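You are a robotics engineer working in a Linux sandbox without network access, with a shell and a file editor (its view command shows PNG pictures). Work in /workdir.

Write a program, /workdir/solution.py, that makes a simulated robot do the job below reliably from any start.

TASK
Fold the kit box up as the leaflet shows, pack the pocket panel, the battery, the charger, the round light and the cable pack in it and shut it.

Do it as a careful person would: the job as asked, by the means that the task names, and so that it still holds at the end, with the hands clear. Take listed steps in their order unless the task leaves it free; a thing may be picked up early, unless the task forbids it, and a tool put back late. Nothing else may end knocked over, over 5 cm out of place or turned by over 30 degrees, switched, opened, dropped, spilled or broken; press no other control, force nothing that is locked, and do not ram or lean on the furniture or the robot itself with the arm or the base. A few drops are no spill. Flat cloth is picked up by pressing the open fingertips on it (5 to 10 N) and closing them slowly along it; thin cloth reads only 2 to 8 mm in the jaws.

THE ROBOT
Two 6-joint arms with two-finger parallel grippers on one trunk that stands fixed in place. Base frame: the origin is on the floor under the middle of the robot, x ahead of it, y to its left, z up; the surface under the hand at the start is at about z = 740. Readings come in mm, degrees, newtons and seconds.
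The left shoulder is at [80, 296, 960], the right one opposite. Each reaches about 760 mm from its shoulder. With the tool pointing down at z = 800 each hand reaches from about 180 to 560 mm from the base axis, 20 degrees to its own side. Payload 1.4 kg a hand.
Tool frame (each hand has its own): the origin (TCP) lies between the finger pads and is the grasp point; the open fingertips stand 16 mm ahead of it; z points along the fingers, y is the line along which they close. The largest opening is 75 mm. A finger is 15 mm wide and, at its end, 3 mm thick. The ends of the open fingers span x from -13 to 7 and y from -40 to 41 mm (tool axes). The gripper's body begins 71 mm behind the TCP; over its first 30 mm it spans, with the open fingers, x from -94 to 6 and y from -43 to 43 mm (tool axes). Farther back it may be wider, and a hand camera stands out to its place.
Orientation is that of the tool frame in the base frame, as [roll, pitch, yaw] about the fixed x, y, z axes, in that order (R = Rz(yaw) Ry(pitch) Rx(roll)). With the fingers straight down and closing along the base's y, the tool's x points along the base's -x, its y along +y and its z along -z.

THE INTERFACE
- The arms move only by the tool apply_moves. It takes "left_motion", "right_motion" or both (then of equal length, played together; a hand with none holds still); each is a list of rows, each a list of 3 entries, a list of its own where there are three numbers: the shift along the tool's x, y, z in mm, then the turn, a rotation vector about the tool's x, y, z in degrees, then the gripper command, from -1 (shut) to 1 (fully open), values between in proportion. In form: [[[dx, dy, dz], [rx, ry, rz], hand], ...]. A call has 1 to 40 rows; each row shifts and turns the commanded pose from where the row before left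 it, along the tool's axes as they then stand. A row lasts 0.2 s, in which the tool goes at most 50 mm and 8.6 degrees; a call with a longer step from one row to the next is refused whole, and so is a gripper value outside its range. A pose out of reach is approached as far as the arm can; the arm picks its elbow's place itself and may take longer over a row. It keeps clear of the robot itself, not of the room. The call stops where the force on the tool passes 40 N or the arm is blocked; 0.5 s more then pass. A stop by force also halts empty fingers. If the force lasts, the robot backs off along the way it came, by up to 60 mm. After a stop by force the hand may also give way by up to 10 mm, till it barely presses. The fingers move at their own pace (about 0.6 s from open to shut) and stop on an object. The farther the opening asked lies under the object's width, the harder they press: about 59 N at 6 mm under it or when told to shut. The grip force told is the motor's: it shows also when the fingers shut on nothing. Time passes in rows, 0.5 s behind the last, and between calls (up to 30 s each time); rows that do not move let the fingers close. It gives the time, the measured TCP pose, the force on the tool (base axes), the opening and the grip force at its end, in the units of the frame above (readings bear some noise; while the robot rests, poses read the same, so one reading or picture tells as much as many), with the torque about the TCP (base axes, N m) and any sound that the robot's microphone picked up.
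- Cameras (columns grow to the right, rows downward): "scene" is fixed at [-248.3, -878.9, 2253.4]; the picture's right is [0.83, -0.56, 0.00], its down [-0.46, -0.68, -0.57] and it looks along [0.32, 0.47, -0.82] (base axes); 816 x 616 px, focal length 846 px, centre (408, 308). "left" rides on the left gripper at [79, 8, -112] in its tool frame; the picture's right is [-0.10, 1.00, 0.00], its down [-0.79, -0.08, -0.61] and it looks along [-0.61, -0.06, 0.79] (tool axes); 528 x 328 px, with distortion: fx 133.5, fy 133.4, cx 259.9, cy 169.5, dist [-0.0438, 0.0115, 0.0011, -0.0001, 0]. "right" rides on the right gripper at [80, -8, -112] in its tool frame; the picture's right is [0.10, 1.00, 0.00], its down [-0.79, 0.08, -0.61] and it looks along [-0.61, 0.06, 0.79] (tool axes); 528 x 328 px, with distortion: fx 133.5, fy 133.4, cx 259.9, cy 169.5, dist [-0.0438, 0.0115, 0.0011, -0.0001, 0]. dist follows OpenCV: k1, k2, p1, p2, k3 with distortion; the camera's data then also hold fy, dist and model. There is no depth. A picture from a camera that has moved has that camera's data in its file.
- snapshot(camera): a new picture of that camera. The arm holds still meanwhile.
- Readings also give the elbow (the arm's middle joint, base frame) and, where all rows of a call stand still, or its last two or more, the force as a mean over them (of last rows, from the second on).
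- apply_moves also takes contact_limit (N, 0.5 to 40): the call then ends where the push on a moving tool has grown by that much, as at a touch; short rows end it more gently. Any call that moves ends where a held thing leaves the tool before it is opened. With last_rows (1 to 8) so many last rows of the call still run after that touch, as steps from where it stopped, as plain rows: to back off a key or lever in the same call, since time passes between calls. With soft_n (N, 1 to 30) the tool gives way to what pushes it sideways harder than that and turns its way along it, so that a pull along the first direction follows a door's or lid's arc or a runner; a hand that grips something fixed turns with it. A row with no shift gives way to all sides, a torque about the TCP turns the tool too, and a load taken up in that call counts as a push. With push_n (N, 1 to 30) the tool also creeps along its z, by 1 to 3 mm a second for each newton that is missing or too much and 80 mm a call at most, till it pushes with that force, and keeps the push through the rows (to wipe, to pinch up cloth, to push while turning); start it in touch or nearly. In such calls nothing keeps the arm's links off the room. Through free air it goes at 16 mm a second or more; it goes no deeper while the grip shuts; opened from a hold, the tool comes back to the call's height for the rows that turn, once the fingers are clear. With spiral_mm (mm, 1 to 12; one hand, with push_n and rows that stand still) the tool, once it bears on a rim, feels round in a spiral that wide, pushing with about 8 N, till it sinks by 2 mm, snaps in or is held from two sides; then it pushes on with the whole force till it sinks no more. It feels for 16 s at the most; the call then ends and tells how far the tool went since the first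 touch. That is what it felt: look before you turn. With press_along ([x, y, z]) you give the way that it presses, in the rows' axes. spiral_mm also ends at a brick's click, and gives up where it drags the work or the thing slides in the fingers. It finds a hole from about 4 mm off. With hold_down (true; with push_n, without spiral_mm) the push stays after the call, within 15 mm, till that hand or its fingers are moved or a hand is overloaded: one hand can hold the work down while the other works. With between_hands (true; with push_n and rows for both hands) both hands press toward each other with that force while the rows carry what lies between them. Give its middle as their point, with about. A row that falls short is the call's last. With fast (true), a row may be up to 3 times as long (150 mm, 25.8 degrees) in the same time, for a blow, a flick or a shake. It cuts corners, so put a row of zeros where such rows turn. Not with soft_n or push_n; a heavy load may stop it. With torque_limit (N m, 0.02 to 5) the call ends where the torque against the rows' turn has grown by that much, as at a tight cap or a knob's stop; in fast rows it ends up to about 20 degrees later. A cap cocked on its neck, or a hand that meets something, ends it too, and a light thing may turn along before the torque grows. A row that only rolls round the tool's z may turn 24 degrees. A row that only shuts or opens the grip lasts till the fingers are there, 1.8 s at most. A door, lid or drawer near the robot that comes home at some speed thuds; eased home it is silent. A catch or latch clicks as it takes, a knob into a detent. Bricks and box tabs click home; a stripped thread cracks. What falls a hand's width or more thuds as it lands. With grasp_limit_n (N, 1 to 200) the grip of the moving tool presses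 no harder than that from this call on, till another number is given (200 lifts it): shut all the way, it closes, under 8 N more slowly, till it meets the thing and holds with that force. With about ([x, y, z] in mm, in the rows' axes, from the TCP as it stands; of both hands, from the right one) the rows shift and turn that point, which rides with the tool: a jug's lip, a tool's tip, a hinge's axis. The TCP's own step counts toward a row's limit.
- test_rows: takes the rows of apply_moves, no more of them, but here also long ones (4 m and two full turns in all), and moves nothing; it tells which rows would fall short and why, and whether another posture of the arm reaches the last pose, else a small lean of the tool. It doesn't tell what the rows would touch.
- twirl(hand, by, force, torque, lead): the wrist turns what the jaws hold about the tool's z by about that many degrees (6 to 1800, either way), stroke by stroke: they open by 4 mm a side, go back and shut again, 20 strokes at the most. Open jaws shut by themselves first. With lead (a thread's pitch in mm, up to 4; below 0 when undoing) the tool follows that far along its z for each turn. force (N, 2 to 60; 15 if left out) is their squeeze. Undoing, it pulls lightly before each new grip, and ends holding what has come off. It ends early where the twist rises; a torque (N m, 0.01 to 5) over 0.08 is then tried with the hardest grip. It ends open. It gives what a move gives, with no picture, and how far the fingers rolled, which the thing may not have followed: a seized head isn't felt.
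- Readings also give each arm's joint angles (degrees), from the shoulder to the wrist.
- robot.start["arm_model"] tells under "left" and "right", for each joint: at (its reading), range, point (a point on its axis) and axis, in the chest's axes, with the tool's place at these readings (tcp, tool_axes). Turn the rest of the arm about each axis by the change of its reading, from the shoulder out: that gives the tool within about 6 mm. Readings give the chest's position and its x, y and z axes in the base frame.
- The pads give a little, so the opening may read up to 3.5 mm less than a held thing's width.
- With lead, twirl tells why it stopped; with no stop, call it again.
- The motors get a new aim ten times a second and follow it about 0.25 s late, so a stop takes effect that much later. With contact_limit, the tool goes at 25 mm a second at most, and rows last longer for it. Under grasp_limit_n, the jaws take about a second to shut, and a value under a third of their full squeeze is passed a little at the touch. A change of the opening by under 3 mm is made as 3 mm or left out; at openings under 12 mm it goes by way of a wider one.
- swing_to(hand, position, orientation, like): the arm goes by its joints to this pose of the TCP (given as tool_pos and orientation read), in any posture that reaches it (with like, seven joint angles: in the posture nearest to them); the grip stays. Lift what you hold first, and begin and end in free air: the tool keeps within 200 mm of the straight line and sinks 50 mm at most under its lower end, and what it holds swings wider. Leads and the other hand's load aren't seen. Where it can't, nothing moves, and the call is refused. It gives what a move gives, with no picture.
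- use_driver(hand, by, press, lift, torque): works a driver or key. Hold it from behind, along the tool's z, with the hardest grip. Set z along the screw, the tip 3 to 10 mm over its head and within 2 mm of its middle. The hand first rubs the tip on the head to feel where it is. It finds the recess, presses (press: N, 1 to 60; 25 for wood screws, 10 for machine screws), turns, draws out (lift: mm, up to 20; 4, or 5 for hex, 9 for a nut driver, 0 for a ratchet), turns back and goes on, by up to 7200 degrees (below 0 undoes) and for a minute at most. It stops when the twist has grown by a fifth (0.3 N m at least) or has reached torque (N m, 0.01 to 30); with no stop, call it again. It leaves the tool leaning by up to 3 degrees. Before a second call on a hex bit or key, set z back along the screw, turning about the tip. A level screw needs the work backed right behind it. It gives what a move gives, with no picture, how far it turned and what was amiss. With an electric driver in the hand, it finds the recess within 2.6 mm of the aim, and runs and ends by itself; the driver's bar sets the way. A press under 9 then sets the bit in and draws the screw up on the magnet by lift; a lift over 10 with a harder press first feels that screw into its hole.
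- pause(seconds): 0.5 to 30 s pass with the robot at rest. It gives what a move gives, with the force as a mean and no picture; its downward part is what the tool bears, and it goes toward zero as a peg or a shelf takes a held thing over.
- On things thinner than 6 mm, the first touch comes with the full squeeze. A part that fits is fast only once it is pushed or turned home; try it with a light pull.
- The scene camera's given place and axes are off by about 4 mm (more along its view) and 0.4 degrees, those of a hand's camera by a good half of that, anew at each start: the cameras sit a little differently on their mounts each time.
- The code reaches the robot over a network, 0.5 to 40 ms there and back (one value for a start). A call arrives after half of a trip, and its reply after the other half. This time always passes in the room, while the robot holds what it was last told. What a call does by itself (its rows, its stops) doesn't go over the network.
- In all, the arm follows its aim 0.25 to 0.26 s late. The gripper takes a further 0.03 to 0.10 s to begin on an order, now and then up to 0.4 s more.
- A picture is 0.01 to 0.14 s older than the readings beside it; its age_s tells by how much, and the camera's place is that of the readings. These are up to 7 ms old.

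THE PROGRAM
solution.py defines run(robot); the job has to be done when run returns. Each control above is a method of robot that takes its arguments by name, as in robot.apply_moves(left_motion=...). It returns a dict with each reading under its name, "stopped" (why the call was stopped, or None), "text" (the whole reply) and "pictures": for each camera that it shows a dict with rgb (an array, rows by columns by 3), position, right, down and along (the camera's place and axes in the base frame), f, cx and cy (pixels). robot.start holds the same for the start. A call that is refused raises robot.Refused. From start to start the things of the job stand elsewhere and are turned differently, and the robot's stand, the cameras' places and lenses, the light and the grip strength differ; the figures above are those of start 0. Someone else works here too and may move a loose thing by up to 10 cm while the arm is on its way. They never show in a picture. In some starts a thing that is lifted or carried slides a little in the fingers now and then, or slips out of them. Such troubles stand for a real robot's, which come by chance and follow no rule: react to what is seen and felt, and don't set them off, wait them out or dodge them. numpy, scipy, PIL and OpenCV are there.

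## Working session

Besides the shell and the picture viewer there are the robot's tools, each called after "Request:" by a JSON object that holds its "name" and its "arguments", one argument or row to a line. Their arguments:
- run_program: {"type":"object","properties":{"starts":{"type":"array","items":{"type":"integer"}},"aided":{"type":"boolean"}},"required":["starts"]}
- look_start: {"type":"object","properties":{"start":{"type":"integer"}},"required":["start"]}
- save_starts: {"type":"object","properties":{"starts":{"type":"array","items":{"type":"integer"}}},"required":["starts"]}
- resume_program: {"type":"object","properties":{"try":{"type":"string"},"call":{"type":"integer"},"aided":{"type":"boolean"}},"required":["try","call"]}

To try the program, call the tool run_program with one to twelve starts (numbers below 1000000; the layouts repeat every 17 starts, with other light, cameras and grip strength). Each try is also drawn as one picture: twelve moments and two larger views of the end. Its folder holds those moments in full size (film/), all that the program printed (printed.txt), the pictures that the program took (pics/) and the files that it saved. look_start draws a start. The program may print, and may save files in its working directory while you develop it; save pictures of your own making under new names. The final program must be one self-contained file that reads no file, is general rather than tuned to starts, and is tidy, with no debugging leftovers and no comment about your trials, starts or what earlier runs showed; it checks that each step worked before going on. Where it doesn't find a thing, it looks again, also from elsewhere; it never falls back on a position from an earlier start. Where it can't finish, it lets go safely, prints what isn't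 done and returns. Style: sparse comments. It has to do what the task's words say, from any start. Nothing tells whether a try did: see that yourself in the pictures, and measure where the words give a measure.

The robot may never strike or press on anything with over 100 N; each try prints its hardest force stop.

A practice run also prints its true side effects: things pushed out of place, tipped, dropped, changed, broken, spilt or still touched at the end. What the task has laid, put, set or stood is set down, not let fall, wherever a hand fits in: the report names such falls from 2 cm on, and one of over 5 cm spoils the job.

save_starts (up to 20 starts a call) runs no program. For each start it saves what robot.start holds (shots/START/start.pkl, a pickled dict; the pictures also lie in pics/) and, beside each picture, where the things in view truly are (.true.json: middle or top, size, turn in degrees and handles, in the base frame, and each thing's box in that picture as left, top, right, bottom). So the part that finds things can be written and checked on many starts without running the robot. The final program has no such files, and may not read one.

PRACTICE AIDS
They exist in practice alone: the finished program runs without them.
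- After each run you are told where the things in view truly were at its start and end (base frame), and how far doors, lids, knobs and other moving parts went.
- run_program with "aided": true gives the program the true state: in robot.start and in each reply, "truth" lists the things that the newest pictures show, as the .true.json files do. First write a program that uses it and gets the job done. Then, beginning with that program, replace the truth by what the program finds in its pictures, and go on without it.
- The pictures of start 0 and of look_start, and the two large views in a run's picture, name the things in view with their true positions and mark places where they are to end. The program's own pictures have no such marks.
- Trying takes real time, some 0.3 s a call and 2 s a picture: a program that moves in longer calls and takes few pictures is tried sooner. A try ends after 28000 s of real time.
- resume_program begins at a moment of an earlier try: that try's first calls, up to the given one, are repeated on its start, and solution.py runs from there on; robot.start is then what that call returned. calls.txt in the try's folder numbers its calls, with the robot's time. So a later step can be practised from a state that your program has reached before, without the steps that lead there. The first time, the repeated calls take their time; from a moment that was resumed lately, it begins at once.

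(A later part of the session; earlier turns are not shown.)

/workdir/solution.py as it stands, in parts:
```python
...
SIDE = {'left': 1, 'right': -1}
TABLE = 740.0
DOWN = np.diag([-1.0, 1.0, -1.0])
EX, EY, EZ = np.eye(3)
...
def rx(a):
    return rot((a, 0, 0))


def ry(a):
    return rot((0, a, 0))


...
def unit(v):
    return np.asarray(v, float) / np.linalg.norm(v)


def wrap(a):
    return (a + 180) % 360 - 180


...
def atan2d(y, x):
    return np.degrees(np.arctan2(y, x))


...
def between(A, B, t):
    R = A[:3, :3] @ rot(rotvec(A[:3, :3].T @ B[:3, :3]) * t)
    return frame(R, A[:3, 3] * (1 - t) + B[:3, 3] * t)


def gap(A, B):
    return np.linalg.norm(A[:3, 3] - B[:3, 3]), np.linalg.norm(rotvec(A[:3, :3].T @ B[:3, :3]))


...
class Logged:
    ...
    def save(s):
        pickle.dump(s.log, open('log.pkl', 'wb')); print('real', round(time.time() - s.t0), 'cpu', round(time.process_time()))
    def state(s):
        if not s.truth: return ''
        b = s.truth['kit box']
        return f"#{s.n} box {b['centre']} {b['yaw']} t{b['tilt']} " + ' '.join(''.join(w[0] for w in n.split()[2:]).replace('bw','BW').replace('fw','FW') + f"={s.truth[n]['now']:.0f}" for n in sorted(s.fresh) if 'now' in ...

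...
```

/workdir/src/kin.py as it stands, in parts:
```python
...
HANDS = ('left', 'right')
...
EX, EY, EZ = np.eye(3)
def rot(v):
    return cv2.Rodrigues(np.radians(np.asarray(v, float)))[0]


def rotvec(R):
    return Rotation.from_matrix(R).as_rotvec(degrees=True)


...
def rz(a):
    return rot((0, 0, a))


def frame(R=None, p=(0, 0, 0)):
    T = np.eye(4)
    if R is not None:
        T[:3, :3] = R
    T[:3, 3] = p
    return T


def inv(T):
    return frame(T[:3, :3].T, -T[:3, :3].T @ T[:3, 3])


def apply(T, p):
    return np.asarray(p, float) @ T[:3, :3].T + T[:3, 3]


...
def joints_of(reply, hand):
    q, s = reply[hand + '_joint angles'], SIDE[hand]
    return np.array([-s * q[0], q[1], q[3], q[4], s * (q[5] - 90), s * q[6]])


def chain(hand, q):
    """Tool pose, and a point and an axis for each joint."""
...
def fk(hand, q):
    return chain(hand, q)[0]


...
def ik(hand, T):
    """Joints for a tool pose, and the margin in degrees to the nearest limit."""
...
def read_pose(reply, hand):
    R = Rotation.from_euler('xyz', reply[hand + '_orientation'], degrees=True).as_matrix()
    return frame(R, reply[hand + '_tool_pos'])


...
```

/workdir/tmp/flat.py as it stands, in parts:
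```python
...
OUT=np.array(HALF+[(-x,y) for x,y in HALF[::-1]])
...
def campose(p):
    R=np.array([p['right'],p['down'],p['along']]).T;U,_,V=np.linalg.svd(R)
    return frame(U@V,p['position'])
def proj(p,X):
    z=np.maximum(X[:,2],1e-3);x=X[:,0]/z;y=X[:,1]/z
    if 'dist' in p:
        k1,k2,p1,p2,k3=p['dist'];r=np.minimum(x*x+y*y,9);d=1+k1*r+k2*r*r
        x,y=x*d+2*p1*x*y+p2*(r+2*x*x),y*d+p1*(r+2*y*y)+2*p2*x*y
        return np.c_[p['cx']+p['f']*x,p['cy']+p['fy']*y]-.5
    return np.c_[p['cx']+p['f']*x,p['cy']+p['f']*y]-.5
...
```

```bash
cd /workdir; cat > tmp/an2.py <<'E'
__name__='x';exec(open('tmp/flat.py').read())
from scipy.optimize import least_squares
rec=pickle.load(open('tmp/cal.pkl','rb'))['003_start16']
I=np.concatenate([r[3]['I'] for r in rec]);res=np.concatenate([r[3]['res'] for r in rec]);fa=np.concatenate([r[3]['facing'] for r in rec]);mm=np.concatenate([r[3]['mm'] for r in rec])
for i in range(len(OUT)):
    m=(I.astype(int)==i)&(mm<3)
    if m.sum()>5:
        f=lambda k: round(float(np.median(res[k])),2) if k.sum()>3 else None
        print(OUT[i],OUT[(i+1)%len(OUT)],m.sum(),'away',f(m&~fa&(I%1<.5)),f(m&~fa&(I%1>=.5)),'facing',f(m&fa))
def grav(h,q):
    T,P,A=chain(h,q)
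    ms=[(1.47,(P[1]+P[2])/2,1),(.98,(P[2]+P[3])/2,2),(.47,P[4],3),(.4,apply(T,(-44,0,-150)),4),(.7,apply(T,(-44,0,-80)),5)]
    return np.array([sum(m*9.81e-3*np.cross(p-P[j],-EZ)@A[j] for m,p,k in ms if k>=j) for j in range(6)])
for h in HANDS:
  R=[r for r in rec if r[0]==h]
  for name,use in [('off',[0,3]),('off+sag',[0,1,3]),('off+sag+mount',[0,1,2,3]),('+scale',[0,1,2,3,4]),('+backlash',[0,1,2,3,5]),('+base',[0,1,2,3,6])]:
    def f(x,raw=False):
        x=x.reshape(7,6)*np.isin(range(7),use)[:,None];o=[]
        for _,T,Tt,inf,C,B in R:
            q=ik(h,T)[0];g=grav(h,q)
            M=fk(h,q+x[0]+x[1]*g+x[4]*(q-[0,30,100,30,0,0])/100+x[5]*np.tanh(g/.05))@frame(rot(x[2,3:]),x[2,:3])
            M=frame(rz(x[3,2]),[407+x[3,0],-53+x[3,1],0])@frame(None,[-407,53,0])@frame(rot([x[6,0],x[6,1],0]),[0,0,960+x[6,2]])@frame(None,[0,0,-960])@M
            o.append(np.r_[(Tt-M)[:3,3],rotvec(Tt[:3,:3]@M[:3,:3].T)*3])
        if raw: return np.array(o)
        return np.r_[np.ravel(o),x.ravel()*.2]
    s=least_squares(f,np.zeros(42),max_nfev=6);print(h,name,f(s.x,1).std(0)/[1,1,1,3,3,3]);print(s.x.reshape(7,6)[use])
E
python3 tmp/an2.py
```

```text
[  40. -206.] [  73. -206.] 72 away -0.03 -0.05 facing None
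[  73.5 -203. ] [  96.5 -203. ] 40 away -0.02 -0.04 facing None
[  96.5 -203. ] [  99. -146.] 253 away -0.35 -0.02 facing -0.39
[ 106.  -148.5] [ 143.  -148.5] 110 away 0.1 0.07 facing 0.06
[ 143.  -148.5] [ 153. -130.] 65 away -0.42 -0.69 facing -0.23
[ 153. -130.] [153.  -88.7] 185 away -0.16 -0.17 facing -0.41
[154.5 -88.5] [154.5  88.5] 1283 away 0.15 0.17 facing 0.21
[153.   88.7] [153. 130.] 249 away -0.22 -0.19 facing -0.1
[153. 130.] [143.  148.5] 98 away -0.65 -0.35 facing -0.43
[143.  148.5] [106.  148.5] 176 away -0.1 -0.14 facing -0.09
[ 98. 152.] [113.6 158. ] 26 away None 0.45 facing 0.78
[113.6 158. ] [130.4 176. ] 119 away 0.32 -0.18 facing -0.11
[130.4 176. ] [142.5 201. ] 113 away -0.48 -0.19 facing -0.59
[142.5 201. ] [142.5 294.4] 353 away -0.13 -0.07 facing -0.11
[142.5 294.4] [ 98.  310.4] 63 away -0.0 0.63 facing None
[ 92.8 319. ] [ 80.  363.2] 99 away -0.09 0.25 facing 0.32
[ 80.  363.2] [-80.  363.2] 176 away -0.05 -0.05 facing None
[-80.  363.2] [-92.8 319. ] 32 away 0.36 -0.25 facing None
[-98.  310.4] [-142.5  294.4] 44 away 0.55 0.21 facing None
[-142.5  294.4] [-142.5  201. ] 276 away -0.08 -0.08 facing None
[-142.5  201. ] [-130.4  176. ] 106 away -0.23 -0.47 facing -0.45
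[-130.4  176. ] [-113.6  158. ] 101 away -0.21 0.2 facing -0.18
[-113.6  158. ] [-98. 152.] 20 away 0.53 None facing 0.61
[-106.   148.5] [-143.   148.5] 136 away -0.07 -0.04 facing -0.1
[-143.   148.5] [-153.  130.] 56 away -0.37 -0.48 facing None
[-153.  130.] [-153.    88.7] 175 away -0.09 -0.16 facing None
[-154.5   88.5] [-154.5  -88.5] 690 away 0.12 0.08 facing None
[-153.   -88.7] [-153. -130.] 63 away -0.23 -0.14 facing None
[-153. -130.] [-143.  -148.5] 10 away -0.44 -0.19 facing None
[-143.  -148.5] [-106.  -148.5] 34 away -0.02 -0.06 facing 0.01
[ -99. -146.] [ -96.5 -203. ] 82 away 0.05 -0.13 facing None
[ -96.5 -203. ] [ -73.5 -203. ] 24 away -0.13 -0.06 facing None
[ -73. -206.] [ -40. -206.] 35 away -0.04 -0.03 facing None
[ -39.5 -203. ] [  39.5 -203. ] 116 away -0.03 0.02 facing None
left off [1.09 1.19 1.31 0.19 0.12 0.21]
[[-0.89  0.09  0.06  0.    2.7  -2.29]
 [-0.05 -0.15  0.36  0.    0.    0.  ]]
left off+sag [1.11 0.87 1.16 0.2  0.12 0.2 ]
[[-0.89 -0.02 -0.82 -0.26  2.66 -2.37]
 [-0.   -0.    0.21  0.34  0.32 -0.  ]
 [ 0.23 -0.45  0.43  0.    0.    0.  ]]
left off+sag+mount [0.78 0.86 1.   0.1  0.09 0.21]
[[-0.89  0.34 -1.12 -0.18  2.59 -1.43]
 [-0.   -0.01  0.21  0.28  0.13 -0.  ]
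 [ 1.    0.67 -0.86 -0.25 -0.09  0.91]
 [ 0.29 -0.49  0.38  0.    0.    0.  ]]
left +scale [0.77 0.86 0.99 0.1  0.08 0.2 ]
[[-0.72 -0.41 -0.13 -0.44  2.61 -1.42]
 [ 0.    0.04  0.08  0.52  0.24  0.  ]
 [ 1.03  0.68 -0.6  -0.26 -0.09  0.9 ]
 [ 0.93 -1.12  0.37  0.   -0.    0.  ]
 [ 0.36 -0.93 -0.36  0.19  0.21  0.02]]
left +backlash [0.77 0.86 0.99 0.1  0.08 0.21]
[[-0.89  0.17 -0.53 -0.22  2.6  -1.42]
 [ 0.   -0.01  0.21  0.23 -0.16  0.  ]
 [ 0.97  0.68 -0.89 -0.25 -0.1   0.9 ]
 [ 0.32 -0.53  0.36  0.    0.   -0.  ]
 [ 0.    0.17 -0.53  0.08  0.07  0.  ]]
left +base [0.68 0.87 0.27 0.07 0.07 0.13]
[[-0.94  0.69 -0.56  0.09  2.05 -1.3 ]
 [ 0.    0.02  0.07  0.36  1.06 -0.  ]
 [ 1.08  0.85 -1.02 -0.21 -0.13  0.64]
 [ 0.3  -0.47  0.3  -0.    0.   -0.  ]
 [-0.25 -1.17 -2.27  0.    0.    0.  ]]
right off [1.97 2.38 2.02 0.24 0.25 0.11]
[[-0.56  1.11  0.62  1.52 -1.57 -1.23]
 [11.49  8.18  0.91  0.    0.    0.  ]]
right off+sag [1.73 2.21 1.81 0.28 0.38 0.13]
[[-0.53  2.29 -0.42  1.72 -1.7  -1.15]
 [-0.   -0.1   0.13 -0.54 -1.04 -0.  ]
 [10.19  7.24  0.8   0.    0.    0.  ]]
right off+sag+mount [0.48 0.86 0.83 0.23 0.2  0.12]
[[-0.84 -0.26  0.23  2.34 -1.51 -0.71]
 [ 0.    0.02  0.14  0.21  0.44  0.  ]
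 [-3.38  0.7   6.64 -0.05  0.13  0.16]
 [11.05  7.78  0.83  0.    0.    0.  ]]
right +scale [0.55 0.71 0.84 0.21 0.2  0.12]
[[-0.79  1.34  0.13  2.16 -1.5  -0.69]
 [ 0.   -0.16  0.2   0.28  2.5  -0.  ]
 [-3.43  0.67  6.   -0.04  0.12  0.17]
 [11.2   7.91  0.8  -0.    0.   -0.  ]
 [-0.15  2.   -0.34  0.07  2.22 -0.01]]
right +backlash [0.46 0.83 0.83 0.23 0.18 0.12]
[[-0.85 -0.12  0.08  2.34 -1.55 -0.69]
 [-0.    0.02  0.16  0.07 -0.48 -0.  ]
 [-3.34  0.68  6.63 -0.04  0.15  0.15]
 [11.07  7.8   0.8   0.   -0.   -0.  ]
 [-0.   -0.12  0.08  0.08  0.24  0.  ]]
right +base [0.54 0.64 0.29 0.08 0.16 0.11]
[[-0.75  0.13  0.2   3.3  -1.16 -0.63]
 [-0.    0.05 -0.01  0.37  0.78  0.  ]
 [-3.35  0.41  5.99 -0.02  0.03  0.31]
 [10.29  7.13  0.74  0.    0.   -0.  ]
 [ 0.03 -1.02 -5.99  0.    0.    0.  ]]
```

```bash
cd /workdir; cat > tmp/an1.py <<'E'
exec(open('src/kin.py').read())
import pickle
np.set_printoptions(precision=2,suppress=True,linewidth=220)
for run in ['16','3','12']:
  L=pickle.load(open(f'runs/003_start{run}/log.pkl','rb'));h='right';E=[];F=[]
  for i,(n,kw,r) in enumerate(L):
    if n!='apply_moves' or 'right_motion' not in kw: continue
    T=read_pose(r,h); E.append(np.r_[(T-r['cmd'][h])[:3,3],rotvec(T[:3,:3]@r['cmd'][h][:3,:3].T)]);F.append(r[h+'_ft_force'])
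  E=np.array(E);print(run,E[:45].mean(0),E[:45].std(0),E[45:].std(0),np.mean(F,0),np.std(F,0))
print([r['left_grip_width'] for n,kw,r in L[:20] if n=='apply_moves'],[r['left_finger_force'] for n,kw,r in L[:20] if n=='apply_moves'])
print([(r['clock'],len(kw['left_motion'])) for n,kw,r in L[:20] if n=='apply_moves'])
for i,(n,kw,r) in enumerate(L[:12]):
    if n=='apply_moves': print(ik('left',r['cmd']['left'])[0],joints_of(r,'left'),r['cmd']['left'][:3,3],r['left_tool_pos'],[k for k in r if 'reach' in k], apply(read_pose(r,'left'),(79,8,-112)))
E
python3 tmp/an1.py
```

```text
16 [-0.    0.08  0.57  0.03  0.02  0.06] [0.59 0.76 0.67 0.2  0.22 0.23] [0.48 0.45 0.58 0.05 0.1  0.1 ] [ 0.23  0.08 -0.2 ] [1.59 1.02 0.97]
3 [ 3.91 -1.37  0.22  0.   -0.1  -0.37] [0.98 0.69 0.71 0.15 0.15 0.19] [0.5  0.5  0.71 0.1  0.09 0.13] [-0.01  0.02 -0.17] [1.37 1.51 0.92]
12 [-0.58 -0.56  0.16 -0.03 -0.04  0.  ] [0.98 0.51 0.77 0.16 0.23 0.2 ] [0.53 0.45 0.75 0.09 0.1  0.18] [ 0.12  0.09 -0.2 ] [1.48 1.69 0.86]
[75.1, 0.0, 0.0, 75.1, 75.1, 0.0, 0.0, 75.1, 75.1, 0.0, 0.0, 74.8, 74.8] [0.1, 42.2, 42.3, 0.1, 0.1, 38.8, 39.3, 0.1, 0.0, 43.7, 43.7, 0.8, 0.5]
[(2.0, 7), (6.6, 20), (7.3, 1), (12.5, 23), (13.2, 1), (15.6, 9), (16.4, 1), (18.4, 22), (19.1, 1), (20.4, 6), (21.1, 1), (23.9, 11), (24.6, 1)]
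[ 29.6    7.04 101.66  71.3   -0.   -29.6 ] [ 29.3   6.9 101.7  71.1   0.4 -29.2] [280. 450. 960.] [280.9, 449.5, 960.7] [] [ 201.7   456.52 1072.63]
[ -30.57  -27.71  160.86   16.29   -8.63 -104.78] [ -31.1  -27.2  160.6   16.    -8.2 -103.9] [284.97 186.98 864.89] [285.4, 185.8, 864.5] [] [308.11 277.29 964.31]
[ -30.57  -27.71  160.86   16.29   -8.63 -104.78] [ -30.9  -27.2  160.6   16.1   -8.5 -104.5] [284.97 186.98 864.89] [285.5, 185.5, 864.8] [] [308.76 276.8  964.66]
[ -5.55  47.18  83.51  48.69 -21.44  18.76] [ -5.5  47.   83.9  48.3 -21.5  18.4] [450.31 187.76 801.19] [450.4, 188.4, 801.1] [] [373.98 220.65 910.5 ]
[ -5.55  47.18  83.51  48.69 -21.44  18.76] [ -5.5  47.   83.9  48.3 -21.5  18.4] [450.31 187.76 801.19] [450.6, 188.5, 801.2] [] [374.18 220.75 910.6 ]
[  9.35   5.26 163.27 -21.   -39.49  71.48] [  9.2   5.  163.1 -20.4 -39.3  71.3] [313.62 201.95 838.9 ] [313.4, 201.5, 839.1] [] [213.77 200.66 933.56]
[  9.35   5.26 163.27 -21.   -39.49  71.48] [  9.2   5.  163.1 -20.4 -39.3  71.3] [313.62 201.95 838.9 ] [313.5, 201.8, 839.1] [] [213.87 200.79 933.56]
```

```bash
cd /workdir; cat > tmp/an3.py <<'E'
__name__='x';exec(open('tmp/flat.py').read())
run='003_start16';L=pickle.load(open(f'runs/{run}/log.pkl','rb'));F=iter(sorted(glob.glob(f'runs/{run}/pics/*.png'))[3:])
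acc={};cam={}
for i,(n,kw,r) in enumerate(L):
    if n=='apply_moves': last=r
    if n!='snapshot': continue
    h=kw['camera'];im=cv2.imread(next(F))
    if h=='scene': continue
    acc.setdefault((h,last[h+'_grip_width']>30),[]).append(im);p=r['pictures'][h];cam.setdefault(h,[]).append(inv(read_pose(last,h))@campose(p))
mount={'left':(1.08,.85,-1.02,-.21,-.13,.64),'right':(-3.35,.41,5.99,-.02,.03,.31)}
for h in cam: print(np.mean(cam[h],0)*[100,100,100,1],np.std(cam[h],0)*[100,100,100,1])
o=[]
for (h,op),v in sorted(acc.items()):
    im=np.median(v,0);im=(255*(im/255)**.6).astype('u1');k=4;x0,y0=155,135
    im=cv2.resize(im[y0:y0+110,x0:x0+210],None,fx=k,fy=k,interpolation=cv2.INTER_CUBIC)
    C=frame(rot(mount[h][3:]),mount[h][:3])@np.mean(cam[h],0);w=37.5*op
    for x in(-7.5,0,7.5):
      for y in (w,-w,w+3,-w-3):
        for z in (16,):
          u=proj(p,apply(inv(C),[[x,y,z]]))[0];cv2.circle(im,tuple(((u+.5-(x0,y0))*k).astype(int)),1,(0,0,255) if x>0 else (0,255,0),-1)
    o.append(im)
cv2.imwrite('tmp/o.png',np.vstack([np.hstack(o[:2]),np.hstack(o[2:])]))
E
python3 tmp/an3.py
```

```text
[[  -9.93  -78.69  -60.9    79.52]
 [  99.51   -7.81   -6.14    8.19]
 [   0.08  -61.21   79.08 -112.17]
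 [   0.      0.      0.      1.  ]] [[0.07 0.1  0.13 0.74]
 [0.01 0.09 0.1  0.4 ]
 [0.11 0.13 0.1  0.3 ]
 [0.   0.   0.   0.  ]]
[[   9.52  -78.72  -60.93   79.55]
 [  99.55    7.54    5.8    -7.5 ]
 [   0.03  -61.21   79.08 -111.82]
 [   0.      0.      0.      1.  ]] [[0.07 0.08 0.1  0.56]
 [0.01 0.09 0.08 0.47]
 [0.1  0.1  0.08 0.32]
 [0.   0.   0.   0.  ]]
```

View /workdir/tmp/o.png

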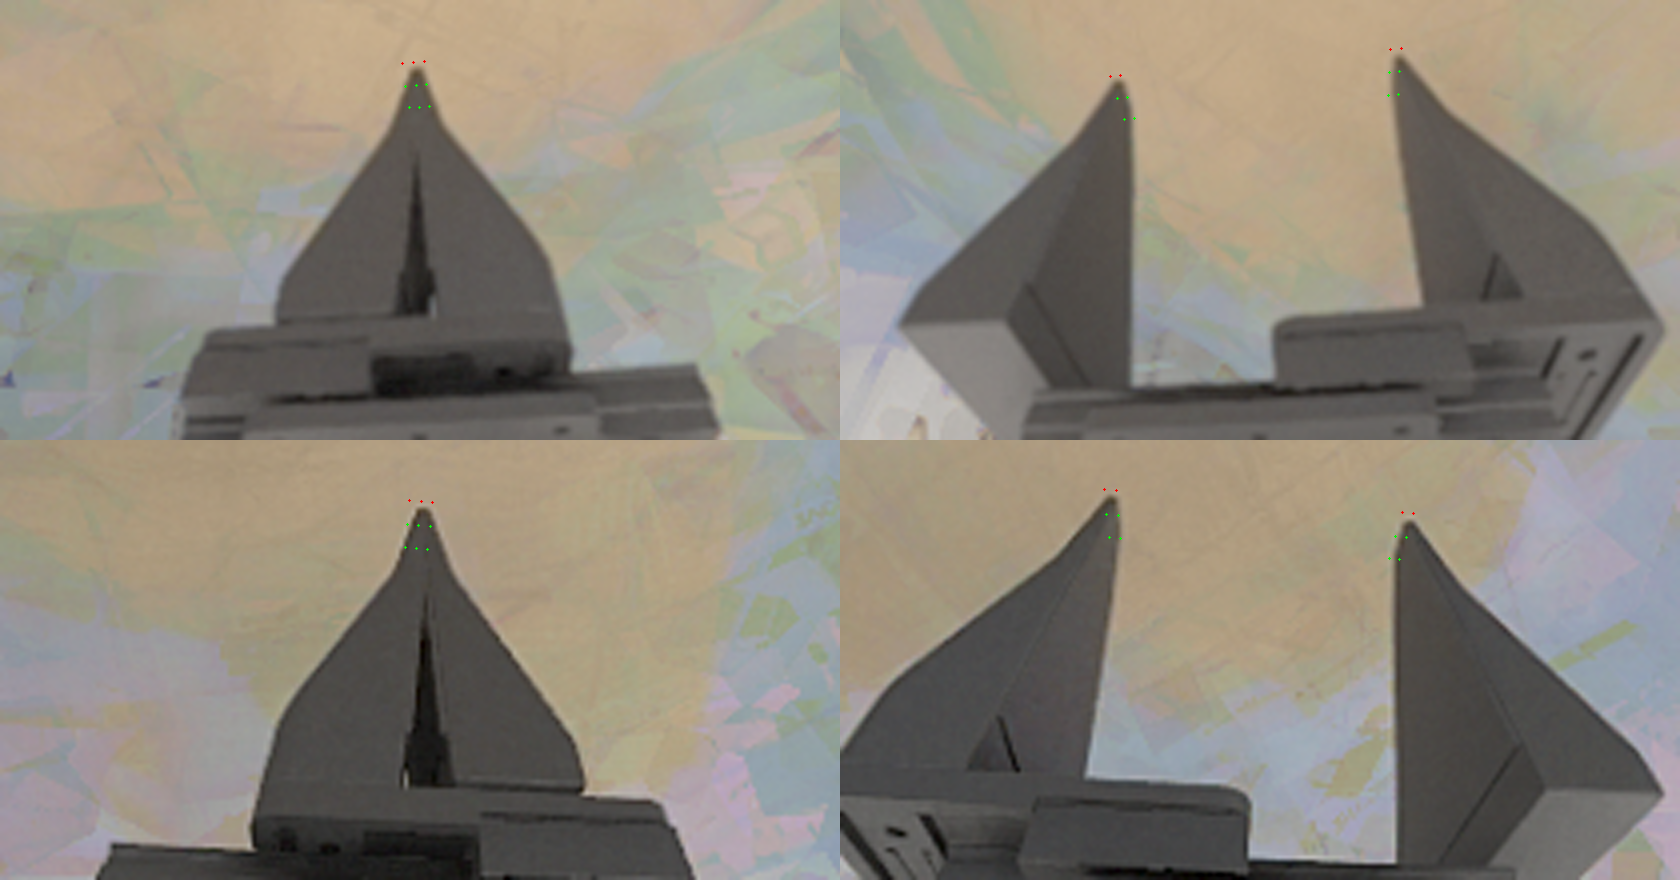

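```bash
cd /workdir; cat > src/box.py <<'E'


# The blank, in its own frame: x across, y toward the front wall, z up from the table.
CARD = 3.0


def both_halves(half):
    return half + [(-x, y) for x, y in half[::-1]]


def blank_panels():
    """name: (parent, point on the crease, axis of folding, outline)."""
    panels = {
        'base': (None, None, None, both_halves([(101.5, -91.5), (101.5, 91.5)])),
        'front': ('base', (0, 91.5), EX, both_halves([(102.8, 91.5), (102.8, 144.5)])),
        'top': ('front', (0, 144.5), EX, both_halves([(99, 144.5), (98.8, 151.5)])),
        'inner': ('top', (0, 151.5), EX, both_halves(
            [(98.8, 151.5), (96.2, 203), (73.5, 203), (73, 206), (40, 206), (39.5, 203)])),
        'back': ('base', (0, -91.5), -EX, both_halves([(101.5, -144.5), (101.5, -91.5)])),
        'lid': ('back', (0, -144.5), -EX, both_halves([(97, -317.7), (97, -144.5)])),
        'flap': ('lid', (0, -317.7), -EX, both_halves([(80.4, -363.2), (92.8, -317.7)])),
    }
    for s, tag in ((1, '+'), (-1, '-')):
        def put(name, parent, point, axis, outline):
            panels[name + tag] = (parent, (s * point[0], point[1]), axis, [(s * x, y) for x, y in outline])
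        put('side', 'base', (101.5, 0), -s * EY, [(101.5, -88.3), (154.6, -88.3), (154.6, 88.3), (101.5, 88.3)])
        for e, name in ((1, 'fear'), (-1, 'bear')):
            ear = [(105.5, 88.3), (152.8, 88.3), (152.8, 129), (142.7, 148.5), (105.5, 148.5)]
            put(name, 'side' + tag, (128, e * 88.3), e * EX, [(x, e * y) for x, y in ear])
        put('wing', 'lid', (97, -230), -s * EY, [(97, -311.5), (142.4, -294.4), (142.4, -201), (130, -176.3),
                                                 (113.8, -157.6), (97, -151)])
    for name, (parent, point, axis, outline) in panels.items():
        outline = np.array(outline, float)
        if cv2.contourArea(outline.astype('f4'), True) < 0:
            outline = outline[::-1]
        panels[name] = (parent, point and np.array([*point, CARD / 2]), axis, outline)
    return panels


PANELS = blank_panels()
NAMES = list(PANELS)
CREASES = NAMES[1:]


def panel_poses(angles):
    poses = {'base': np.eye(4)}
    for name, angle in zip(CREASES, angles):
        parent, point, axis, _ = PANELS[name]
        R = rot(axis * angle)
        poses[name] = poses[parent] @ frame(R, point - R @ point)
    return poses


def outline_samples(step=4.0):
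    points, normals, owner = [], [], []
    for k, name in enumerate(NAMES):
        outline = PANELS[name][3]
        for a, b in zip(outline, np.roll(outline, -1, 0)):
            length = np.linalg.norm(b - a)
            d = (b - a) / length
            if length > 12:
                for t in np.linspace(4, length - 4, int((length - 8) / step) + 1):
                    points.append([*(a + d * t), 0])
                    normals.append([d[1], -d[0], 0])
                    owner.append(k)
    return np.array(points), np.array(normals), np.array(owner)


EDGE_POINTS, EDGE_NORMALS, EDGE_OWNER = outline_samples()


def inside(outline, p):
    a, b = outline, np.roll(outline, -1, 0)
    x, y = p[:, :1], p[:, 1:2]
    crossing = (a[:, 1] > y) != (b[:, 1] > y)
    at = a[:, 0] + (y - a[:, 1]) * (b[:, 0] - a[:, 0]) / (b[:, 1] - a[:, 1] + 1e-9)
    return (crossing & (x < at)).sum(1) % 2 == 1


def cast(poses, rays):
    """For rays from the origin of the poses' frame: the first panel that each meets (-1: none), and how far."""
    which, far = np.full(len(rays), -1), np.full(len(rays), np.inf)
    for k, T in enumerate(poses):
        origin, d = inv(T)[:3, 3], rays @ T[:3, :3]
        for z in (0, CARD):
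            t = (z - origin[2]) / (d[:, 2] + 1e-12)
            hit = (t > 0) & (t < far)
            hit[hit] = inside(PANELS[NAMES[k]][3], origin + d[hit] * t[hit, None])
            which[hit], far[hit] = k, t[hit]
    return which, far
E
cat > src/est.py <<'E'


def small(v):
    return frame(rot(v[3:6]), v[:3])


def camera_mount(hand):
    s = SIDE[hand]
    right, along = unit([-0.0973 * s, 0.9953, 0]), unit([-0.6091, -0.05955 * s, 0.7908])
    return frame(np.array([right, np.cross(along, right), along]).T, (79.5, 7.85 * s, -112))


class Picture:
    def __init__(self, camera, data, q=None, opening=None):
        self.camera, self.data, self.q, self.opening = camera, data, q, opening
        self.rgb = cv2.GaussianBlur(data['rgb'].astype('f4'), (0, 0), 0.6)
        u, _, v = np.linalg.svd(np.array([data['right'], data['down'], data['along']]).T)
        self.given = frame(u @ v, data['position'])
        self.focal = np.array([data['f'], data.get('fy', data['f'])])
        self.centre = np.array([data['cx'], data['cy']]) - 0.5
        self.dist = np.array(data.get('dist', np.zeros(5)), float)

    def project(self, X):
        z = np.maximum(X[..., 2], 1e-3)
        x, y = X[..., 0] / z, X[..., 1] / z
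        k1, k2, p1, p2, k3 = self.dist
        r = np.minimum(x * x + y * y, 9)
        d = 1 + r * (k1 + r * (k2 + r * k3))
        bent = [x * d + 2 * p1 * x * y + p2 * (r + 2 * x * x), y * d + p1 * (r + 2 * y * y) + 2 * p2 * x * y]
        return np.stack(bent, -1) * self.focal + self.centre

    def rays(self, pixels):
        X = np.concatenate([(pixels - self.centre) / self.focal, np.ones(pixels.shape[:-1] + (1,))], -1)
        for _ in range(8 if self.dist.any() else 0):
            X[..., :2] += 0.8 * (pixels - self.project(X)) / self.focal
        return X / np.linalg.norm(X, axis=-1, keepdims=True)

    def shows(self, pixels, border=3):
        return ((pixels > border) & (pixels < np.array(self.rgb.shape[1::-1]) - 1 - border)).all(-1)

    def sample(self, pixels):
        return cv2.remap(self.rgb, pixels.astype('f4'), None, cv2.INTER_LINEAR)


def warmth(rgb):
    return (rgb[..., 0] - rgb[..., 2]) / (rgb[..., 0] + rgb[..., 2] + 10)


class World:
    """A Kalman filter over the errors of both arms and all cameras, the box's pose and its folds."""
    ARM = {'left': slice(0, 28), 'right': slice(28, 56)}
    SCENE, BOX, FOLDS = slice(56, 62), slice(62, 68), slice(68, 82)
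    # joint offsets, play, sag, the arm's foot, the camera's mount
    PLAY = np.array([0.15, 0.04, 0.04, 0.08, 0.12, 0.2])
    ARM_SPREAD = np.r_[1.5, 1.5, 1.5, 3, 3, 3, PLAY, 0.08, 0.1, 0.3, 0.5, 6, 6, 6, 1, 1, 1, 3, 2, 3, 0.3, 0.3, 0.3]
    SAG = np.array([0.03, 0.05, 0.35, 0.8])

    def __init__(self):
        self.x = np.zeros(82)
        spread = np.r_[self.ARM_SPREAD, self.ARM_SPREAD, 4, 4, 9, 0.35, 0.35, 0.35, np.zeros(20)]
        self.P = np.diag(spread ** 2 + 1e-6)

    def tool(self, hand, q, x=None):
        e = (self.x if x is None else x)[self.ARM[hand]]
        T, points, axes = chain(hand, q)
        masses = np.array([1.47, 0.98, 0.47, 1.1])
        centres = np.array([points[1:3].mean(0), points[2:4].mean(0), points[4], apply(T, (-44, 0, -105))])
        q = q + e[:6] + e[6:12]
        for j in range(1, 5):
            arm = masses[j - 1:] @ (centres[j - 1:] - points[j])
            q[j] += (self.SAG[j - 1] + e[11 + j]) * 9.81e-3 * (arm[0] * axes[j, 1] - arm[1] * axes[j, 0])
        foot = frame(None, points[0])
        return foot @ small(e[16:22]) @ inv(foot) @ fk(hand, q)

    def reading_for(self, hand, T):
        """The pose that the motors read when the tool truly is at T."""
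        M = T
        for _ in range(3):
            q = ik(hand, M)[0]
            M = T @ inv(self.tool(hand, q)) @ fk(hand, q)
        return M

    def camera(self, pic, x=None):
        x = self.x if x is None else x
        if pic.camera == 'scene':
            return pic.given @ small(x[self.SCENE])
        return self.tool(pic.camera, pic.q, x) @ small(x[self.ARM[pic.camera]][22:]) @ camera_mount(pic.camera)

    def box(self, x=None):
        b = (self.x if x is None else x)[self.BOX]
        return frame(rz(b[5]) @ rot((b[3], b[4], 0)), b[:3] + (0, 0, TABLE))

    def fold(self, name):
        return self.x[self.FOLDS][CREASES.index(name)]

    def reset(self, index, value, spread):
        index = np.arange(82)[index]
        self.x[index] = value
        self.P[index, :] = 0
        self.P[:, index] = 0
        self.P[index, index] = np.square(spread) + 1e-6

    def expect(self, name, angle, spread):
        self.reset(self.FOLDS.start + CREASES.index(name), angle, spread)

    def loosen(self, shift, turn):
        self.P[self.BOX, self.BOX] += np.diag(np.square([shift, shift, 0, 0, 0, turn]))

    def arm_moved(self, hand):
        start = self.ARM[hand].start
        self.reset(slice(start + 6, start + 12), 0, self.PLAY)

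    def view(self, pic):
        """The box in the camera's frame, and how that pose and the folds change with the state."""
        M = inv(self.camera(pic)) @ self.box()
        G = np.zeros((20, 82))
        G[6:, self.FOLDS] = np.eye(14)
        for i in np.r_[self.ARM.get(pic.camera, self.SCENE), self.BOX]:
            x = self.x.copy()
            x[i] += 0.01
            D = inv(M) @ inv(self.camera(pic, x)) @ self.box(x)
            G[:6, i] = np.r_[D[:3, 3], np.degrees([D[2, 1], D[0, 2], D[1, 0]])] / 0.01
        return M, G

    def absorb(self, pic, reach=None):
        """Fit the box's outline to a picture. Gives the number of edge points that agree."""
        M, G = self.view(pic)
        S = G @ self.P @ G.T + 1e-8 * np.eye(20)
        fit = fit_outline(pic, M, self.x[self.FOLDS], S, reach)
        if fit is None:
            return 0
        pose, folds, information, pull, count = fit
        prior = self.x.copy()
        for _ in range(2):
            D = inv(M) @ pose
            miss = np.r_[D[:3, 3], rotvec(D[:3, :3]), folds - self.x[self.FOLDS]] + G @ (self.x - prior)
            gain = self.P @ G.T @ np.linalg.inv(np.eye(20) + information @ G @ self.P @ G.T)
            self.x = prior + gain @ (information @ miss + pull)
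            P = self.P - gain @ information @ G @ self.P
            M, G = self.view(pic)
        self.P = (P + P.T) / 2
        return count


def visible_edges(pic, M, folds):
    """Outline points that the camera sees: pixels, outward normals, what lies behind, and their derivatives."""
    local = panel_poses(folds)
    poses = np.array([M @ local[name] for name in NAMES])
    R, t = poses[EDGE_OWNER, :3, :3], poses[EDGE_OWNER, :3, 3]
    X = np.einsum('nij,nj->ni', R, EDGE_POINTS) + t
    out, up = np.einsum('nij,nj->ni', R, EDGE_NORMALS), R[:, :, 2]
    from_above, rim_seen = ((X + up * CARD / 2) * up).sum(1) < 0, (X * out).sum(1) < 0
    X = X + up * np.where(rim_seen, np.where(from_above, 1, CARD - 1), np.where(from_above, CARD, 0))[:, None]
    u = pic.project(X)
    keep = (X[:, 2] > 15) & pic.shows(u)
    X, u, out, up, from_above, owner = (a[keep] for a in (X, u, out, up, from_above, EDGE_OWNER))
    along = pic.project(X + 0.3 * np.cross(up, out)) - u
    n = along[:, ::-1] * (-1, 1) * np.where(from_above, 1, -1)[:, None]
    n /= np.linalg.norm(n, axis=1, keepdims=True) + 1e-12
    behind, far = cast(poses, pic.rays(np.vstack([u + 1.5 * n, u + 3.5 * n, u - 0.5 * n])))
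    behind, far = behind.reshape(3, -1), far.reshape(3, -1)
    seen = far.min(0) > np.linalg.norm(X, axis=1) - 6
    slope = np.stack([((pic.project(X + 0.1 * e) - u) * n).sum(1) * 10 for e in np.eye(3)], 1)
    J = np.zeros((len(X), 20))
    J[:, :3] = slope @ M[:3, :3]
    J[:, 3:6] = np.radians(np.cross(X - M[:3, 3], slope)) @ M[:3, :3]
    for k, name in enumerate(NAMES):
        own = owner == k
        while name != 'base':
            parent, point, axis, _ = PANELS[name]
            T = poses[NAMES.index(name)]
            J[own, 5 + NAMES.index(name)] = np.radians(np.cross(X[own] - apply(T, point), slope[own]) @ T[:3, :3] @ axis)
            name = parent
    return u[seen], n[seen], behind[:2].max(0)[seen], J[seen], owner[seen]


def find_edges(pic, u, n, reach):
    """Along each normal, the offset of the step from card to table, and whether there is one."""
    s = np.arange(-reach - 3, reach + 3.01, 0.5)
    rgb = pic.sample(u[:, None] + s[None, :, None] * n[:, None])
    colour, warm = rgb[..., 0] - rgb[..., 2], warmth(rgb)
    step = (colour[:, 5:-7] - colour[:, 7:-5]) * ((warm[:, :-12] > 0.1) & (warm[:, 12:] < -0.05))
    best, top = step.argmax(1), step.max(1)
    near = abs(np.arange(step.shape[1]) - best[:, None]) < 4
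    weight = np.clip(step - 0.6 * top[:, None], 0, None) * near
    return weight @ s[6:-6] / (weight.sum(1) + 1e-9), top > 6


def fit_outline(pic, M, folds, S, reach):
    prior = np.linalg.inv(S)
    d = np.zeros(20)
    for _ in range(12):
        u, n, behind, J, _ = visible_edges(pic, M @ small(d), folds + d[6:])
        u, n, J = u[behind < 0], n[behind < 0], J[behind < 0]
        if len(u) < 12:
            return None
        if reach is None:
            reach = np.clip(2.5 * np.percentile(np.sqrt(((J @ S) * J).sum(1)), 85), 4, 30)
        e, found = find_edges(pic, u, n, round(reach))
        J, e = J[found], e[found]
        move = np.zeros(20)
        for _ in range(8):
            w = 1 / (1 + ((e - J @ move) / max(0.5, reach / 5)) ** 2) ** 2 / 0.8 ** 2
            information = J.T @ (J * w[:, None])
            move = np.linalg.solve(information + prior, J.T @ (w * e) - prior @ d)
        d += move
        if reach <= 2.5:
            break
        reach = max(2.5, reach * 0.7)
    count = int((abs(e - J @ move) < 0.8).sum())
    if count < max(12, 0.6 * len(e)):
        return None
    return M @ small(d), folds + d[6:], information, prior @ d, count
E
cat > src/ctl.py <<'E'


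class Failed(Exception):
    pass


class Arms:
    """Moves the tools to true poses, by way of the world's picture of the arms' errors."""

    def __init__(self, robot, world):
        self.robot, self.world, self.reply = robot, world, robot.start
        self.command = {h: read_pose(self.reply, h) for h in HANDS}
        self.opening = {h: min(75.0, self.reply[h + '_grip_width']) for h in HANDS}
        self.settled = {h: 1 for h in HANDS}

    def joints(self, hand):
        return ik(hand, read_pose(self.reply, hand))[0]

    def pose(self, hand):
        return self.world.tool(hand, self.joints(hand))

    def aim(self, hand):
        return self.world.tool(hand, ik(hand, self.command[hand])[0])

    def force(self, hand):
        return np.array(self.reply[hand + '_ft_force'])

    def width(self, hand):
        return self.reply[hand + '_grip_width']

    def lag(self, hand):
        return (read_pose(self.reply, hand) - self.command[hand])[:3, 3]

    def picture(self, camera):
        data = self.robot.snapshot(camera=camera)['pictures'][camera]
        if camera == 'scene':
            return Picture(camera, data)
        return Picture(camera, data, self.joints(camera), self.width(camera))

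    def play(self, tracks, free=False, **options):
        """tracks: for each hand, a commanded pose and an opening for each row. True if all rows ran."""
        count = len(next(iter(tracks.values())))
        size = int(np.ceil(count / np.ceil(count / 40)))
        self.sounds = ''
        for first in range(0, count, size):
            motions = {}
            for hand, track in tracks.items():
                rows = motions[hand + '_motion'] = []
                for T, opening in track[first:first + size]:
                    D = inv(self.command[hand]) @ T
                    rows.append([D[:3, 3].tolist(), rotvec(D[:3, :3]).tolist(), float(np.clip(opening / 37.5 - 1, -1, 1))])
                    self.command[hand], self.opening[hand] = T, opening
                self.world.arm_moved(hand)
            self.reply = self.robot.apply_moves(**motions, **options)
            short = [h for h in HANDS if any(key.startswith(h + ' hand out of reach') for key in self.reply)]
            if short or self.reply['stopped']:
                print('!!', self.reply['stopped'], [v for k, v in self.reply.items() if 'out of reach' in k])  # DEV
                for hand in tracks if self.reply['stopped'] else short:
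                    self.command[hand], self.settled[hand] = read_pose(self.reply, hand), 1
                return False
        for hand in tracks if free else ():
            self.settled[hand] = min(self.settled[hand] + 1, 5)
            self.command[hand] = between(self.command[hand], read_pose(self.reply, hand), 1 / self.settled[hand])
        return True

    def move(self, paths, step=12.0, turn=6.0, **options):
        """paths: for each hand, as many (pose, opening) to pass on straight lines."""
        at = {h: (self.aim(h), self.opening[h]) for h in paths}
        tracks = {h: [] for h in paths}
        for goals in zip(*paths.values()):
            gaps = [gap(at[h][0], T) for h, (T, _) in zip(paths, goals)]
            count = int(np.ceil(max(1, *(max(d / step, a / turn) for d, a in gaps))))
            for hand, (T, opening) in zip(paths, goals):
                opening = at[hand][1] if opening is None else opening
                for t in np.arange(1, count + 1) / count:
                    pose = self.world.reading_for(hand, between(at[hand][0], T, t))
                    tracks[hand].append((pose, at[hand][1] * (1 - t) + opening * t))
                at[hand] = T, opening
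        for hand, track in tracks.items():
            q, margin = min((ik(hand, T) for T, _ in track), key=lambda r: r[1])
            if margin < 0.5:
                print('reach', hand, q, margin)  # DEV
                raise Failed(f'the {hand} hand does not reach')
        return self.play(tracks, **options)

    def swing(self, goals):
        """Through free air, by the joints."""
        ends = {h: (ik(h, self.command[h])[0], ik(h, self.world.reading_for(h, T))[0]) for h, (T, _) in goals.items()}
        count = 2
        while True:
            ease = (1 - np.cos(np.linspace(0, np.pi, count + 1))) / 4 + np.linspace(0, 0.5, count + 1)
            poses = {h: [fk(h, a + (b - a) * t) for t in ease] for h, (a, b) in ends.items()}
            worst = max(max(d / 45, a / 14) for p in poses.values() for d, a in map(gap, p, p[1:]))
            if worst <= 1:
                break
            count = int(np.ceil(count * worst))
        tracks = {h: [(T, self.opening[h] if goals[h][1] is None else goals[h][1]) for T in poses[h][1:]] for h in goals}
        return self.play(tracks, free=True, fast=True)
E
cat > src/dev.py <<'E'


import base64, zlib, traceback
class Dev:
    def __init__(s, robot):
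        s.r = robot; s.w = World(); s.a = Arms(robot, s.w); s.marks = {}
        if STATE:
            d = pickle.loads(zlib.decompress(base64.b64decode(STATE)))
            s.w.x, s.w.P, s.a.command, s.a.opening, s.a.settled, robot.n = d
    def mark(s, name):
        s.marks[name] = (s.r.n, base64.b64encode(zlib.compress(pickle.dumps((s.w.x, s.w.P, s.a.command, s.a.opening, s.a.settled, s.r.n)))).decode())
        print('MARK', name, s.r.n)
    def truebox(s):
        b = s.r.truth['kit box']; return np.array([*b['centre'][:2], 0, 0, 0, wrap(b['yaw'] + 180)])
    def calibrate(s):
        s.a.swing({h: (frame(DOWN, (280, SIDE[h] * 450, 960)), 75) for h in HANDS})
        s.w.reset(World.BOX, s.truebox(), [.3, .3, 0, 0, 0, .3])
        print('scene', s.w.absorb(s.a.picture('scene')))
        c = apply(s.w.box(), (0, -75, 0))
        for side, pitch, roll, z in [(0, 0, 0, 130), (25, -20, 80, 90), (0, -30, -80, 90), (30, 10, -60, 60), (-15, 0, 70, 60), (0, -35, 0, 60)]:
            goals = {}
            for h in HANDS:
                k = SIDE[h]; p = c + s.w.box()[:3, 1] * np.sign(s.w.box()[1, 1]) * k * 170 + (0, 0, z)
                yaw = atan2d(p[1] - 300 * k, p[0] - 60)
                T = frame(rz(yaw) @ ry(pitch) @ rx(-k * side) @ rz(-k * roll) @ DOWN, p)
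                if ik(h, T)[1] > 5: goals[h] = (T, 75)
            if goals: s.a.swing(goals)
            print([s.w.absorb(s.a.picture(h)) for h in goals], end=' ')
        np.set_printoptions(precision=2)
        for h in HANDS: print(h, s.w.x[World.ARM[h]][22:], np.sqrt(np.diag(s.w.P))[World.ARM[h]][22:])
        np.set_printoptions(precision=1)
        print(s.w.x[World.BOX], s.truebox())
        s.a.swing({h: (frame(DOWN, (330, SIDE[h] * 250, 900)), 75) for h in HANDS})
        s.mark('cal')
    def tell(s, tag=''):
        B = inv(s.w.box())
        print(tag, s.r.state(), '|', ' | '.join(f"{h[0]} {apply(B @ s.a.pose(h), (0, 0, 16))} lag {B[:3,:3] @ s.a.lag(h)} F {B[:3,:3] @ s.a.force(h)} w{s.a.width(h):.0f}" for h in HANDS), s.a.reply.get('sound', ''), [l for l in s.a.reply['text'].split('\n') if 'click' in l or 'thud' in l] or '')
    def T(s, p, R, tip=(0, 0, 16)):
        return s.w.box() @ frame(R, p) @ frame(None, -np.array(tip, float))
    def snap(s, *cams):
        for c in cams or ('scene', 'left', 'right'): s.a.picture(c)
def run(robot):
    robot = Logged(robot); d = Dev(robot)
    try: main(d)
    except Exception: traceback.print_exc()
    finally: robot.save(); pickle.dump(d.marks, open('marks.pkl', 'wb'))
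E
cat > mk.py <<'E'
import sys,pickle,glob
# mk.py exp.py [run mark]
st=None
if len(sys.argv)>2:
    n,st=pickle.load(open(glob.glob(f'runs/{sys.argv[2]}*/marks.pkl')[0],'rb'))[sys.argv[3]];print('resume at call',n)
s=''.join(open(f'src/{f}.py').read() for f in ['kin','box','est','ctl','logr','dev'])+f'\nSTATE={st!r}\n'+open(sys.argv[1]).read()
compile(s,'solution.py','exec');open('solution.py','w').write(s)
E
mkdir -p exp; cat > exp/e1.py <<'E'
def main(d):
    d.calibrate()
    a=d.a
    a.swing({'right':(d.T((0,-40,40),rx(15)@DOWN),0),'left':(d.T((0,225,40),DOWN),0)})
    for z in (10,6,4,2,0,-2,-4,-6):
        a.move({'right':[(d.T((0,-40,z+3),rx(15)@DOWN),0)],'left':[(d.T((0,225,z),DOWN),0)]}); d.tell(z)
    d.mark('held')
E
python3 mk.py exp/e1.py
```

```text
(no output)
```

Request:
{"name": "run_program", "arguments": {
  "starts": [7],
  "aided": true
}}

```text
start 7: the program ran to its end; ended at 33 s after 29 calls; force stops 0; side effects: kb box is still touched; picture: runs/004_start7/film.png
truly, at the start (base frame, mm): kit box middle [473.0, 50.0, 741.0], turned 179.0 degrees; pocket panel middle [641.0, -398.0, 748.0], turned 122.0 degrees; kit box inside top [473.0, 48.0, 743.0], turned 179.0 degrees; battery middle [412.0, -359.0, 749.0], turned -60.0 degrees; charger middle [467.0, 505.0, 749.0], turned 126.0 degrees; round light middle [622.0, 303.0, 749.0], turned -10.0 degrees; cable pack middle [352.0, 330.0, 749.0], turned -107.0 degrees; kit box lid flap middle [466.0, -290.0, 741.0], turned to 0.0 degrees (shut 90.0, open 0.0); kit box right lid wing middle [350.0, -182.0, 741.0], turned to 0.0 degrees (shut 90.0, open 0.0); kit box lid middle [468.0, -181.0, 741.0], turned to 0.0 degrees (shut 90.0, open 0.0); kit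 box inner wall middle [477.0, 227.0, 741.0], turned to -0.0 degrees (shut 90.0, open 0.0); kit box right front ear middle [348.0, 170.0, 741.0], turned to -0.0 degrees (shut 90.0, open 0.0); kit box right back ear middle [343.0, -65.0, 741.0], turned to 0.0 degrees (shut 90.0, open 0.0)
truly, at the end (base frame, mm): kit box middle [473.0, 50.0, 741.0], turned 179.0 degrees; pocket panel middle [641.0, -398.0, 748.0], turned 122.0 degrees; kit box inside top [473.0, 48.0, 743.0], turned 179.0 degrees; battery middle [412.0, -359.0, 749.0], turned -60.0 degrees; charger middle [467.0, 505.0, 749.0], turned 126.0 degrees; round light middle [622.0, 303.0, 749.0], turned -10.0 degrees; cable pack middle [352.0, 330.0, 749.0], turned -107.0 degrees; kit box inner wall middle [477.0, 227.0, 741.0], turned to -0.0 degrees (shut 90.0, open 0.0); kit box back wall middle [471.0, -68.0, 741.0], turned to 0.0 degrees (shut 90.0, open 0.0); kit box wall top middle [477.0, 198.0, 741.0], turned to -0.0 degrees (shut 90.0, open 0.0); kit box front wall middle [476.0, 168.0, 741.0], turned to -0.0 degrees (shut 90.0, open 0.0); kit box right side middle [345.0, 53.0, 741.0], turned to 0.0 degrees (shut 90.0, open 0.0); kit box left side middle [601.0, 47.0, 741.0], turned to 0.0 degrees (shut 90.0, open 0.0); kit box right back ear middle [343.0, -65.0, 741.0], turned to 0.0 degrees (shut 90.0, open 0.0); kit box left back ear middle [599.0, -70.0, 741.0], turned to 0.0 degrees (shut 90.0, open 0.0); kit box right front ear middle [348.0, 170.0, 742.0], turned to -0.0 degrees (shut 90.0, open 0.0)
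truly, parts that move: kit box lid flap turns from 90 (shut) to 0 (open) degrees: 0 at the start, 0 to 0 on the way, 0 at the end; kit box right lid wing turns from 90 (shut) to 0 (open) degrees: 0 at the start, 0 to 0 on the way, 0 at the end; kit box lid turns from 90 (shut) to 0 (open) degrees: 0 at the start, 0 to 0 on the way, 0 at the end; kit box inner wall turns from 90 (shut) to 0 (open) degrees: -0 at the start, -0 to -0 on the way, -0 at the end; kit box right front ear turns from 90 (shut) to 0 (open) degrees: -0 at the start, -0 to -0 on the way, -0 at the end; kit box right back ear turns from 90 (shut) to 0 (open) degrees: 0 at the start, 0 to 0 on the way, 0 at the end; kit box wall top turns from 90 (shut) to 0 (open) degrees: -0 at the start, -0 to -0 on the way, -0 at the end; kit box front wall turns from 90 (shut) to 0 (open) degrees: -0 at the start, -0 to -0 on the way, -0 at the end
scene 382
[301, 309] [208, 180] [155, 162] [182] [220, 217] [160, 141] left [ 1.53 -0.81  0.81 -0.01 -0.05  0.05] [0.48 0.5  1.21 0.09 0.1  0.29]
right [ 2.05 -0.21  0.99  0.05  0.12 -0.02] [0.44 0.39 0.93 0.07 0.09 0.29]
[473.   50.   -0.   -0.    0.   -1.1] [473.  50.   0.   0.   0.  -1.]
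MARK cal 20
10 #22 box [473.0, 50.0, 741.0] 179.0 t0  | l [ -0.5 224.7  12. ] lag [-0.5 -0.3  2. ] F [ 1.1 -0.1  0.6] w0 | r [  0.2 -39.5  14.1] lag [0.2 0.5 1.1] F [3.8 3.3 0.1] w0  
6 #23 box [473.0, 50.0, 741.0] 179.0 t0  | l [ -0.1 224.6   6.8] lag [-0.2 -0.4  0.8] F [ 0.  -0.1  0.7] w0 | r [ -0.4 -39.8   9.6] lag [-0.4  0.3  0.6] F [ 2.8  1.4 -0.6] w0  
4 #24 box [473.0, 50.0, 741.0] 179.0 t0  | l [ -0.3 224.4   4.8] lag [-0.3 -0.6  0.8] F [ 0.6 -0.5  0.5] w0 | r [ -0.1 -39.7   9.5] lag [-0.1  0.3  2.5] F [-0.1  0.1  0.6] w0  
2 #25 box [473.0, 50.0, 741.0] 179.0 t0  | l [ -0.1 224.7   3.4] lag [-0.1 -0.3  1.4] F [-0.4 -0.2  0.2] w0 | r [ -0.3 -40.3   7. ] lag [-0.3 -0.2  2. ] F [0.2 0.4 0.6] w0  
0 #26 box [473.0, 50.0, 741.0] 179.0 t0  | l [ -0.2 224.5   1.4] lag [-0.2 -0.5  1.4] F [ 0.7 -0.3  0.8] w0 | r [ -0.7 -40.9   3.8] lag [-0.7 -0.9  0.8] F [ 5.3  2.5 -1.2] w0  
-2 #27 box [473.0, 50.0, 741.0] 179.0 t0  | l [ -0.1 224.5   0.9] lag [-0.1 -0.5  3. ] F [-0.4 -0.   3.8] w0 | r [ -0.8 -41.    2.6] lag [-0.8 -1.   1.6] F [2.6 2.5 1.9] w0  
-4 #28 box [473.0, 50.0, 741.0] 179.0 t0  | l [ -0.2 224.9   0.7] lag [-0.2 -0.1  4.7] F [ 3.3 -0.3  7.9] w0 | r [ -1.1 -41.    1.7] lag [-1.  -1.   2.7] F [-5.2 -3.7  4.3] w0  
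-6 #29 box [473.0, 50.0, 741.0] 179.0 t0  | l [ -0.3 224.3  -0.2] lag [-0.3 -0.7  5.9] F [-1.2 -0.   9.4] w0 | r [ -1.3 -40.7   1.4] lag [-1.2 -0.8  4.4] F [-3.9 -2.7  3.6] w0  
MARK held 29
real 29 cpu 6
```

```bash
cd /workdir; cat > exp/e2.py <<'E'
def main(d):
    a=d.a
    a.move({'right':[(d.T((0,-40,-8),rx(15)@DOWN),0)],'left':[(d.T((0,225,30),DOWN),0)]}); d.tell()
    tip=(0,37.5,16)
    for th,push in ((20,5),(35,5),(50,5),(20,10),(35,10),(50,10)):
        R=rx(-th)@DOWN
        def go(*ps,**k): a.move({'left':[(d.T(p,R,tip),75) for p in ps]},**k)
        go((0,215,30),(0,212,5),free=True)
        go((0,212,-1),(0,203-push,-1),step=3); d.tell(('push',th,push))
        go((0,203-push,8),step=2); d.tell('up8')
        go((0,200-push,16),step=2); d.tell('up16'); d.snap('left')
        go((0,215,16)); d.tell('back')
E
python3 mk.py exp/e2.py 004 held
```

```text
resume at call 29
```

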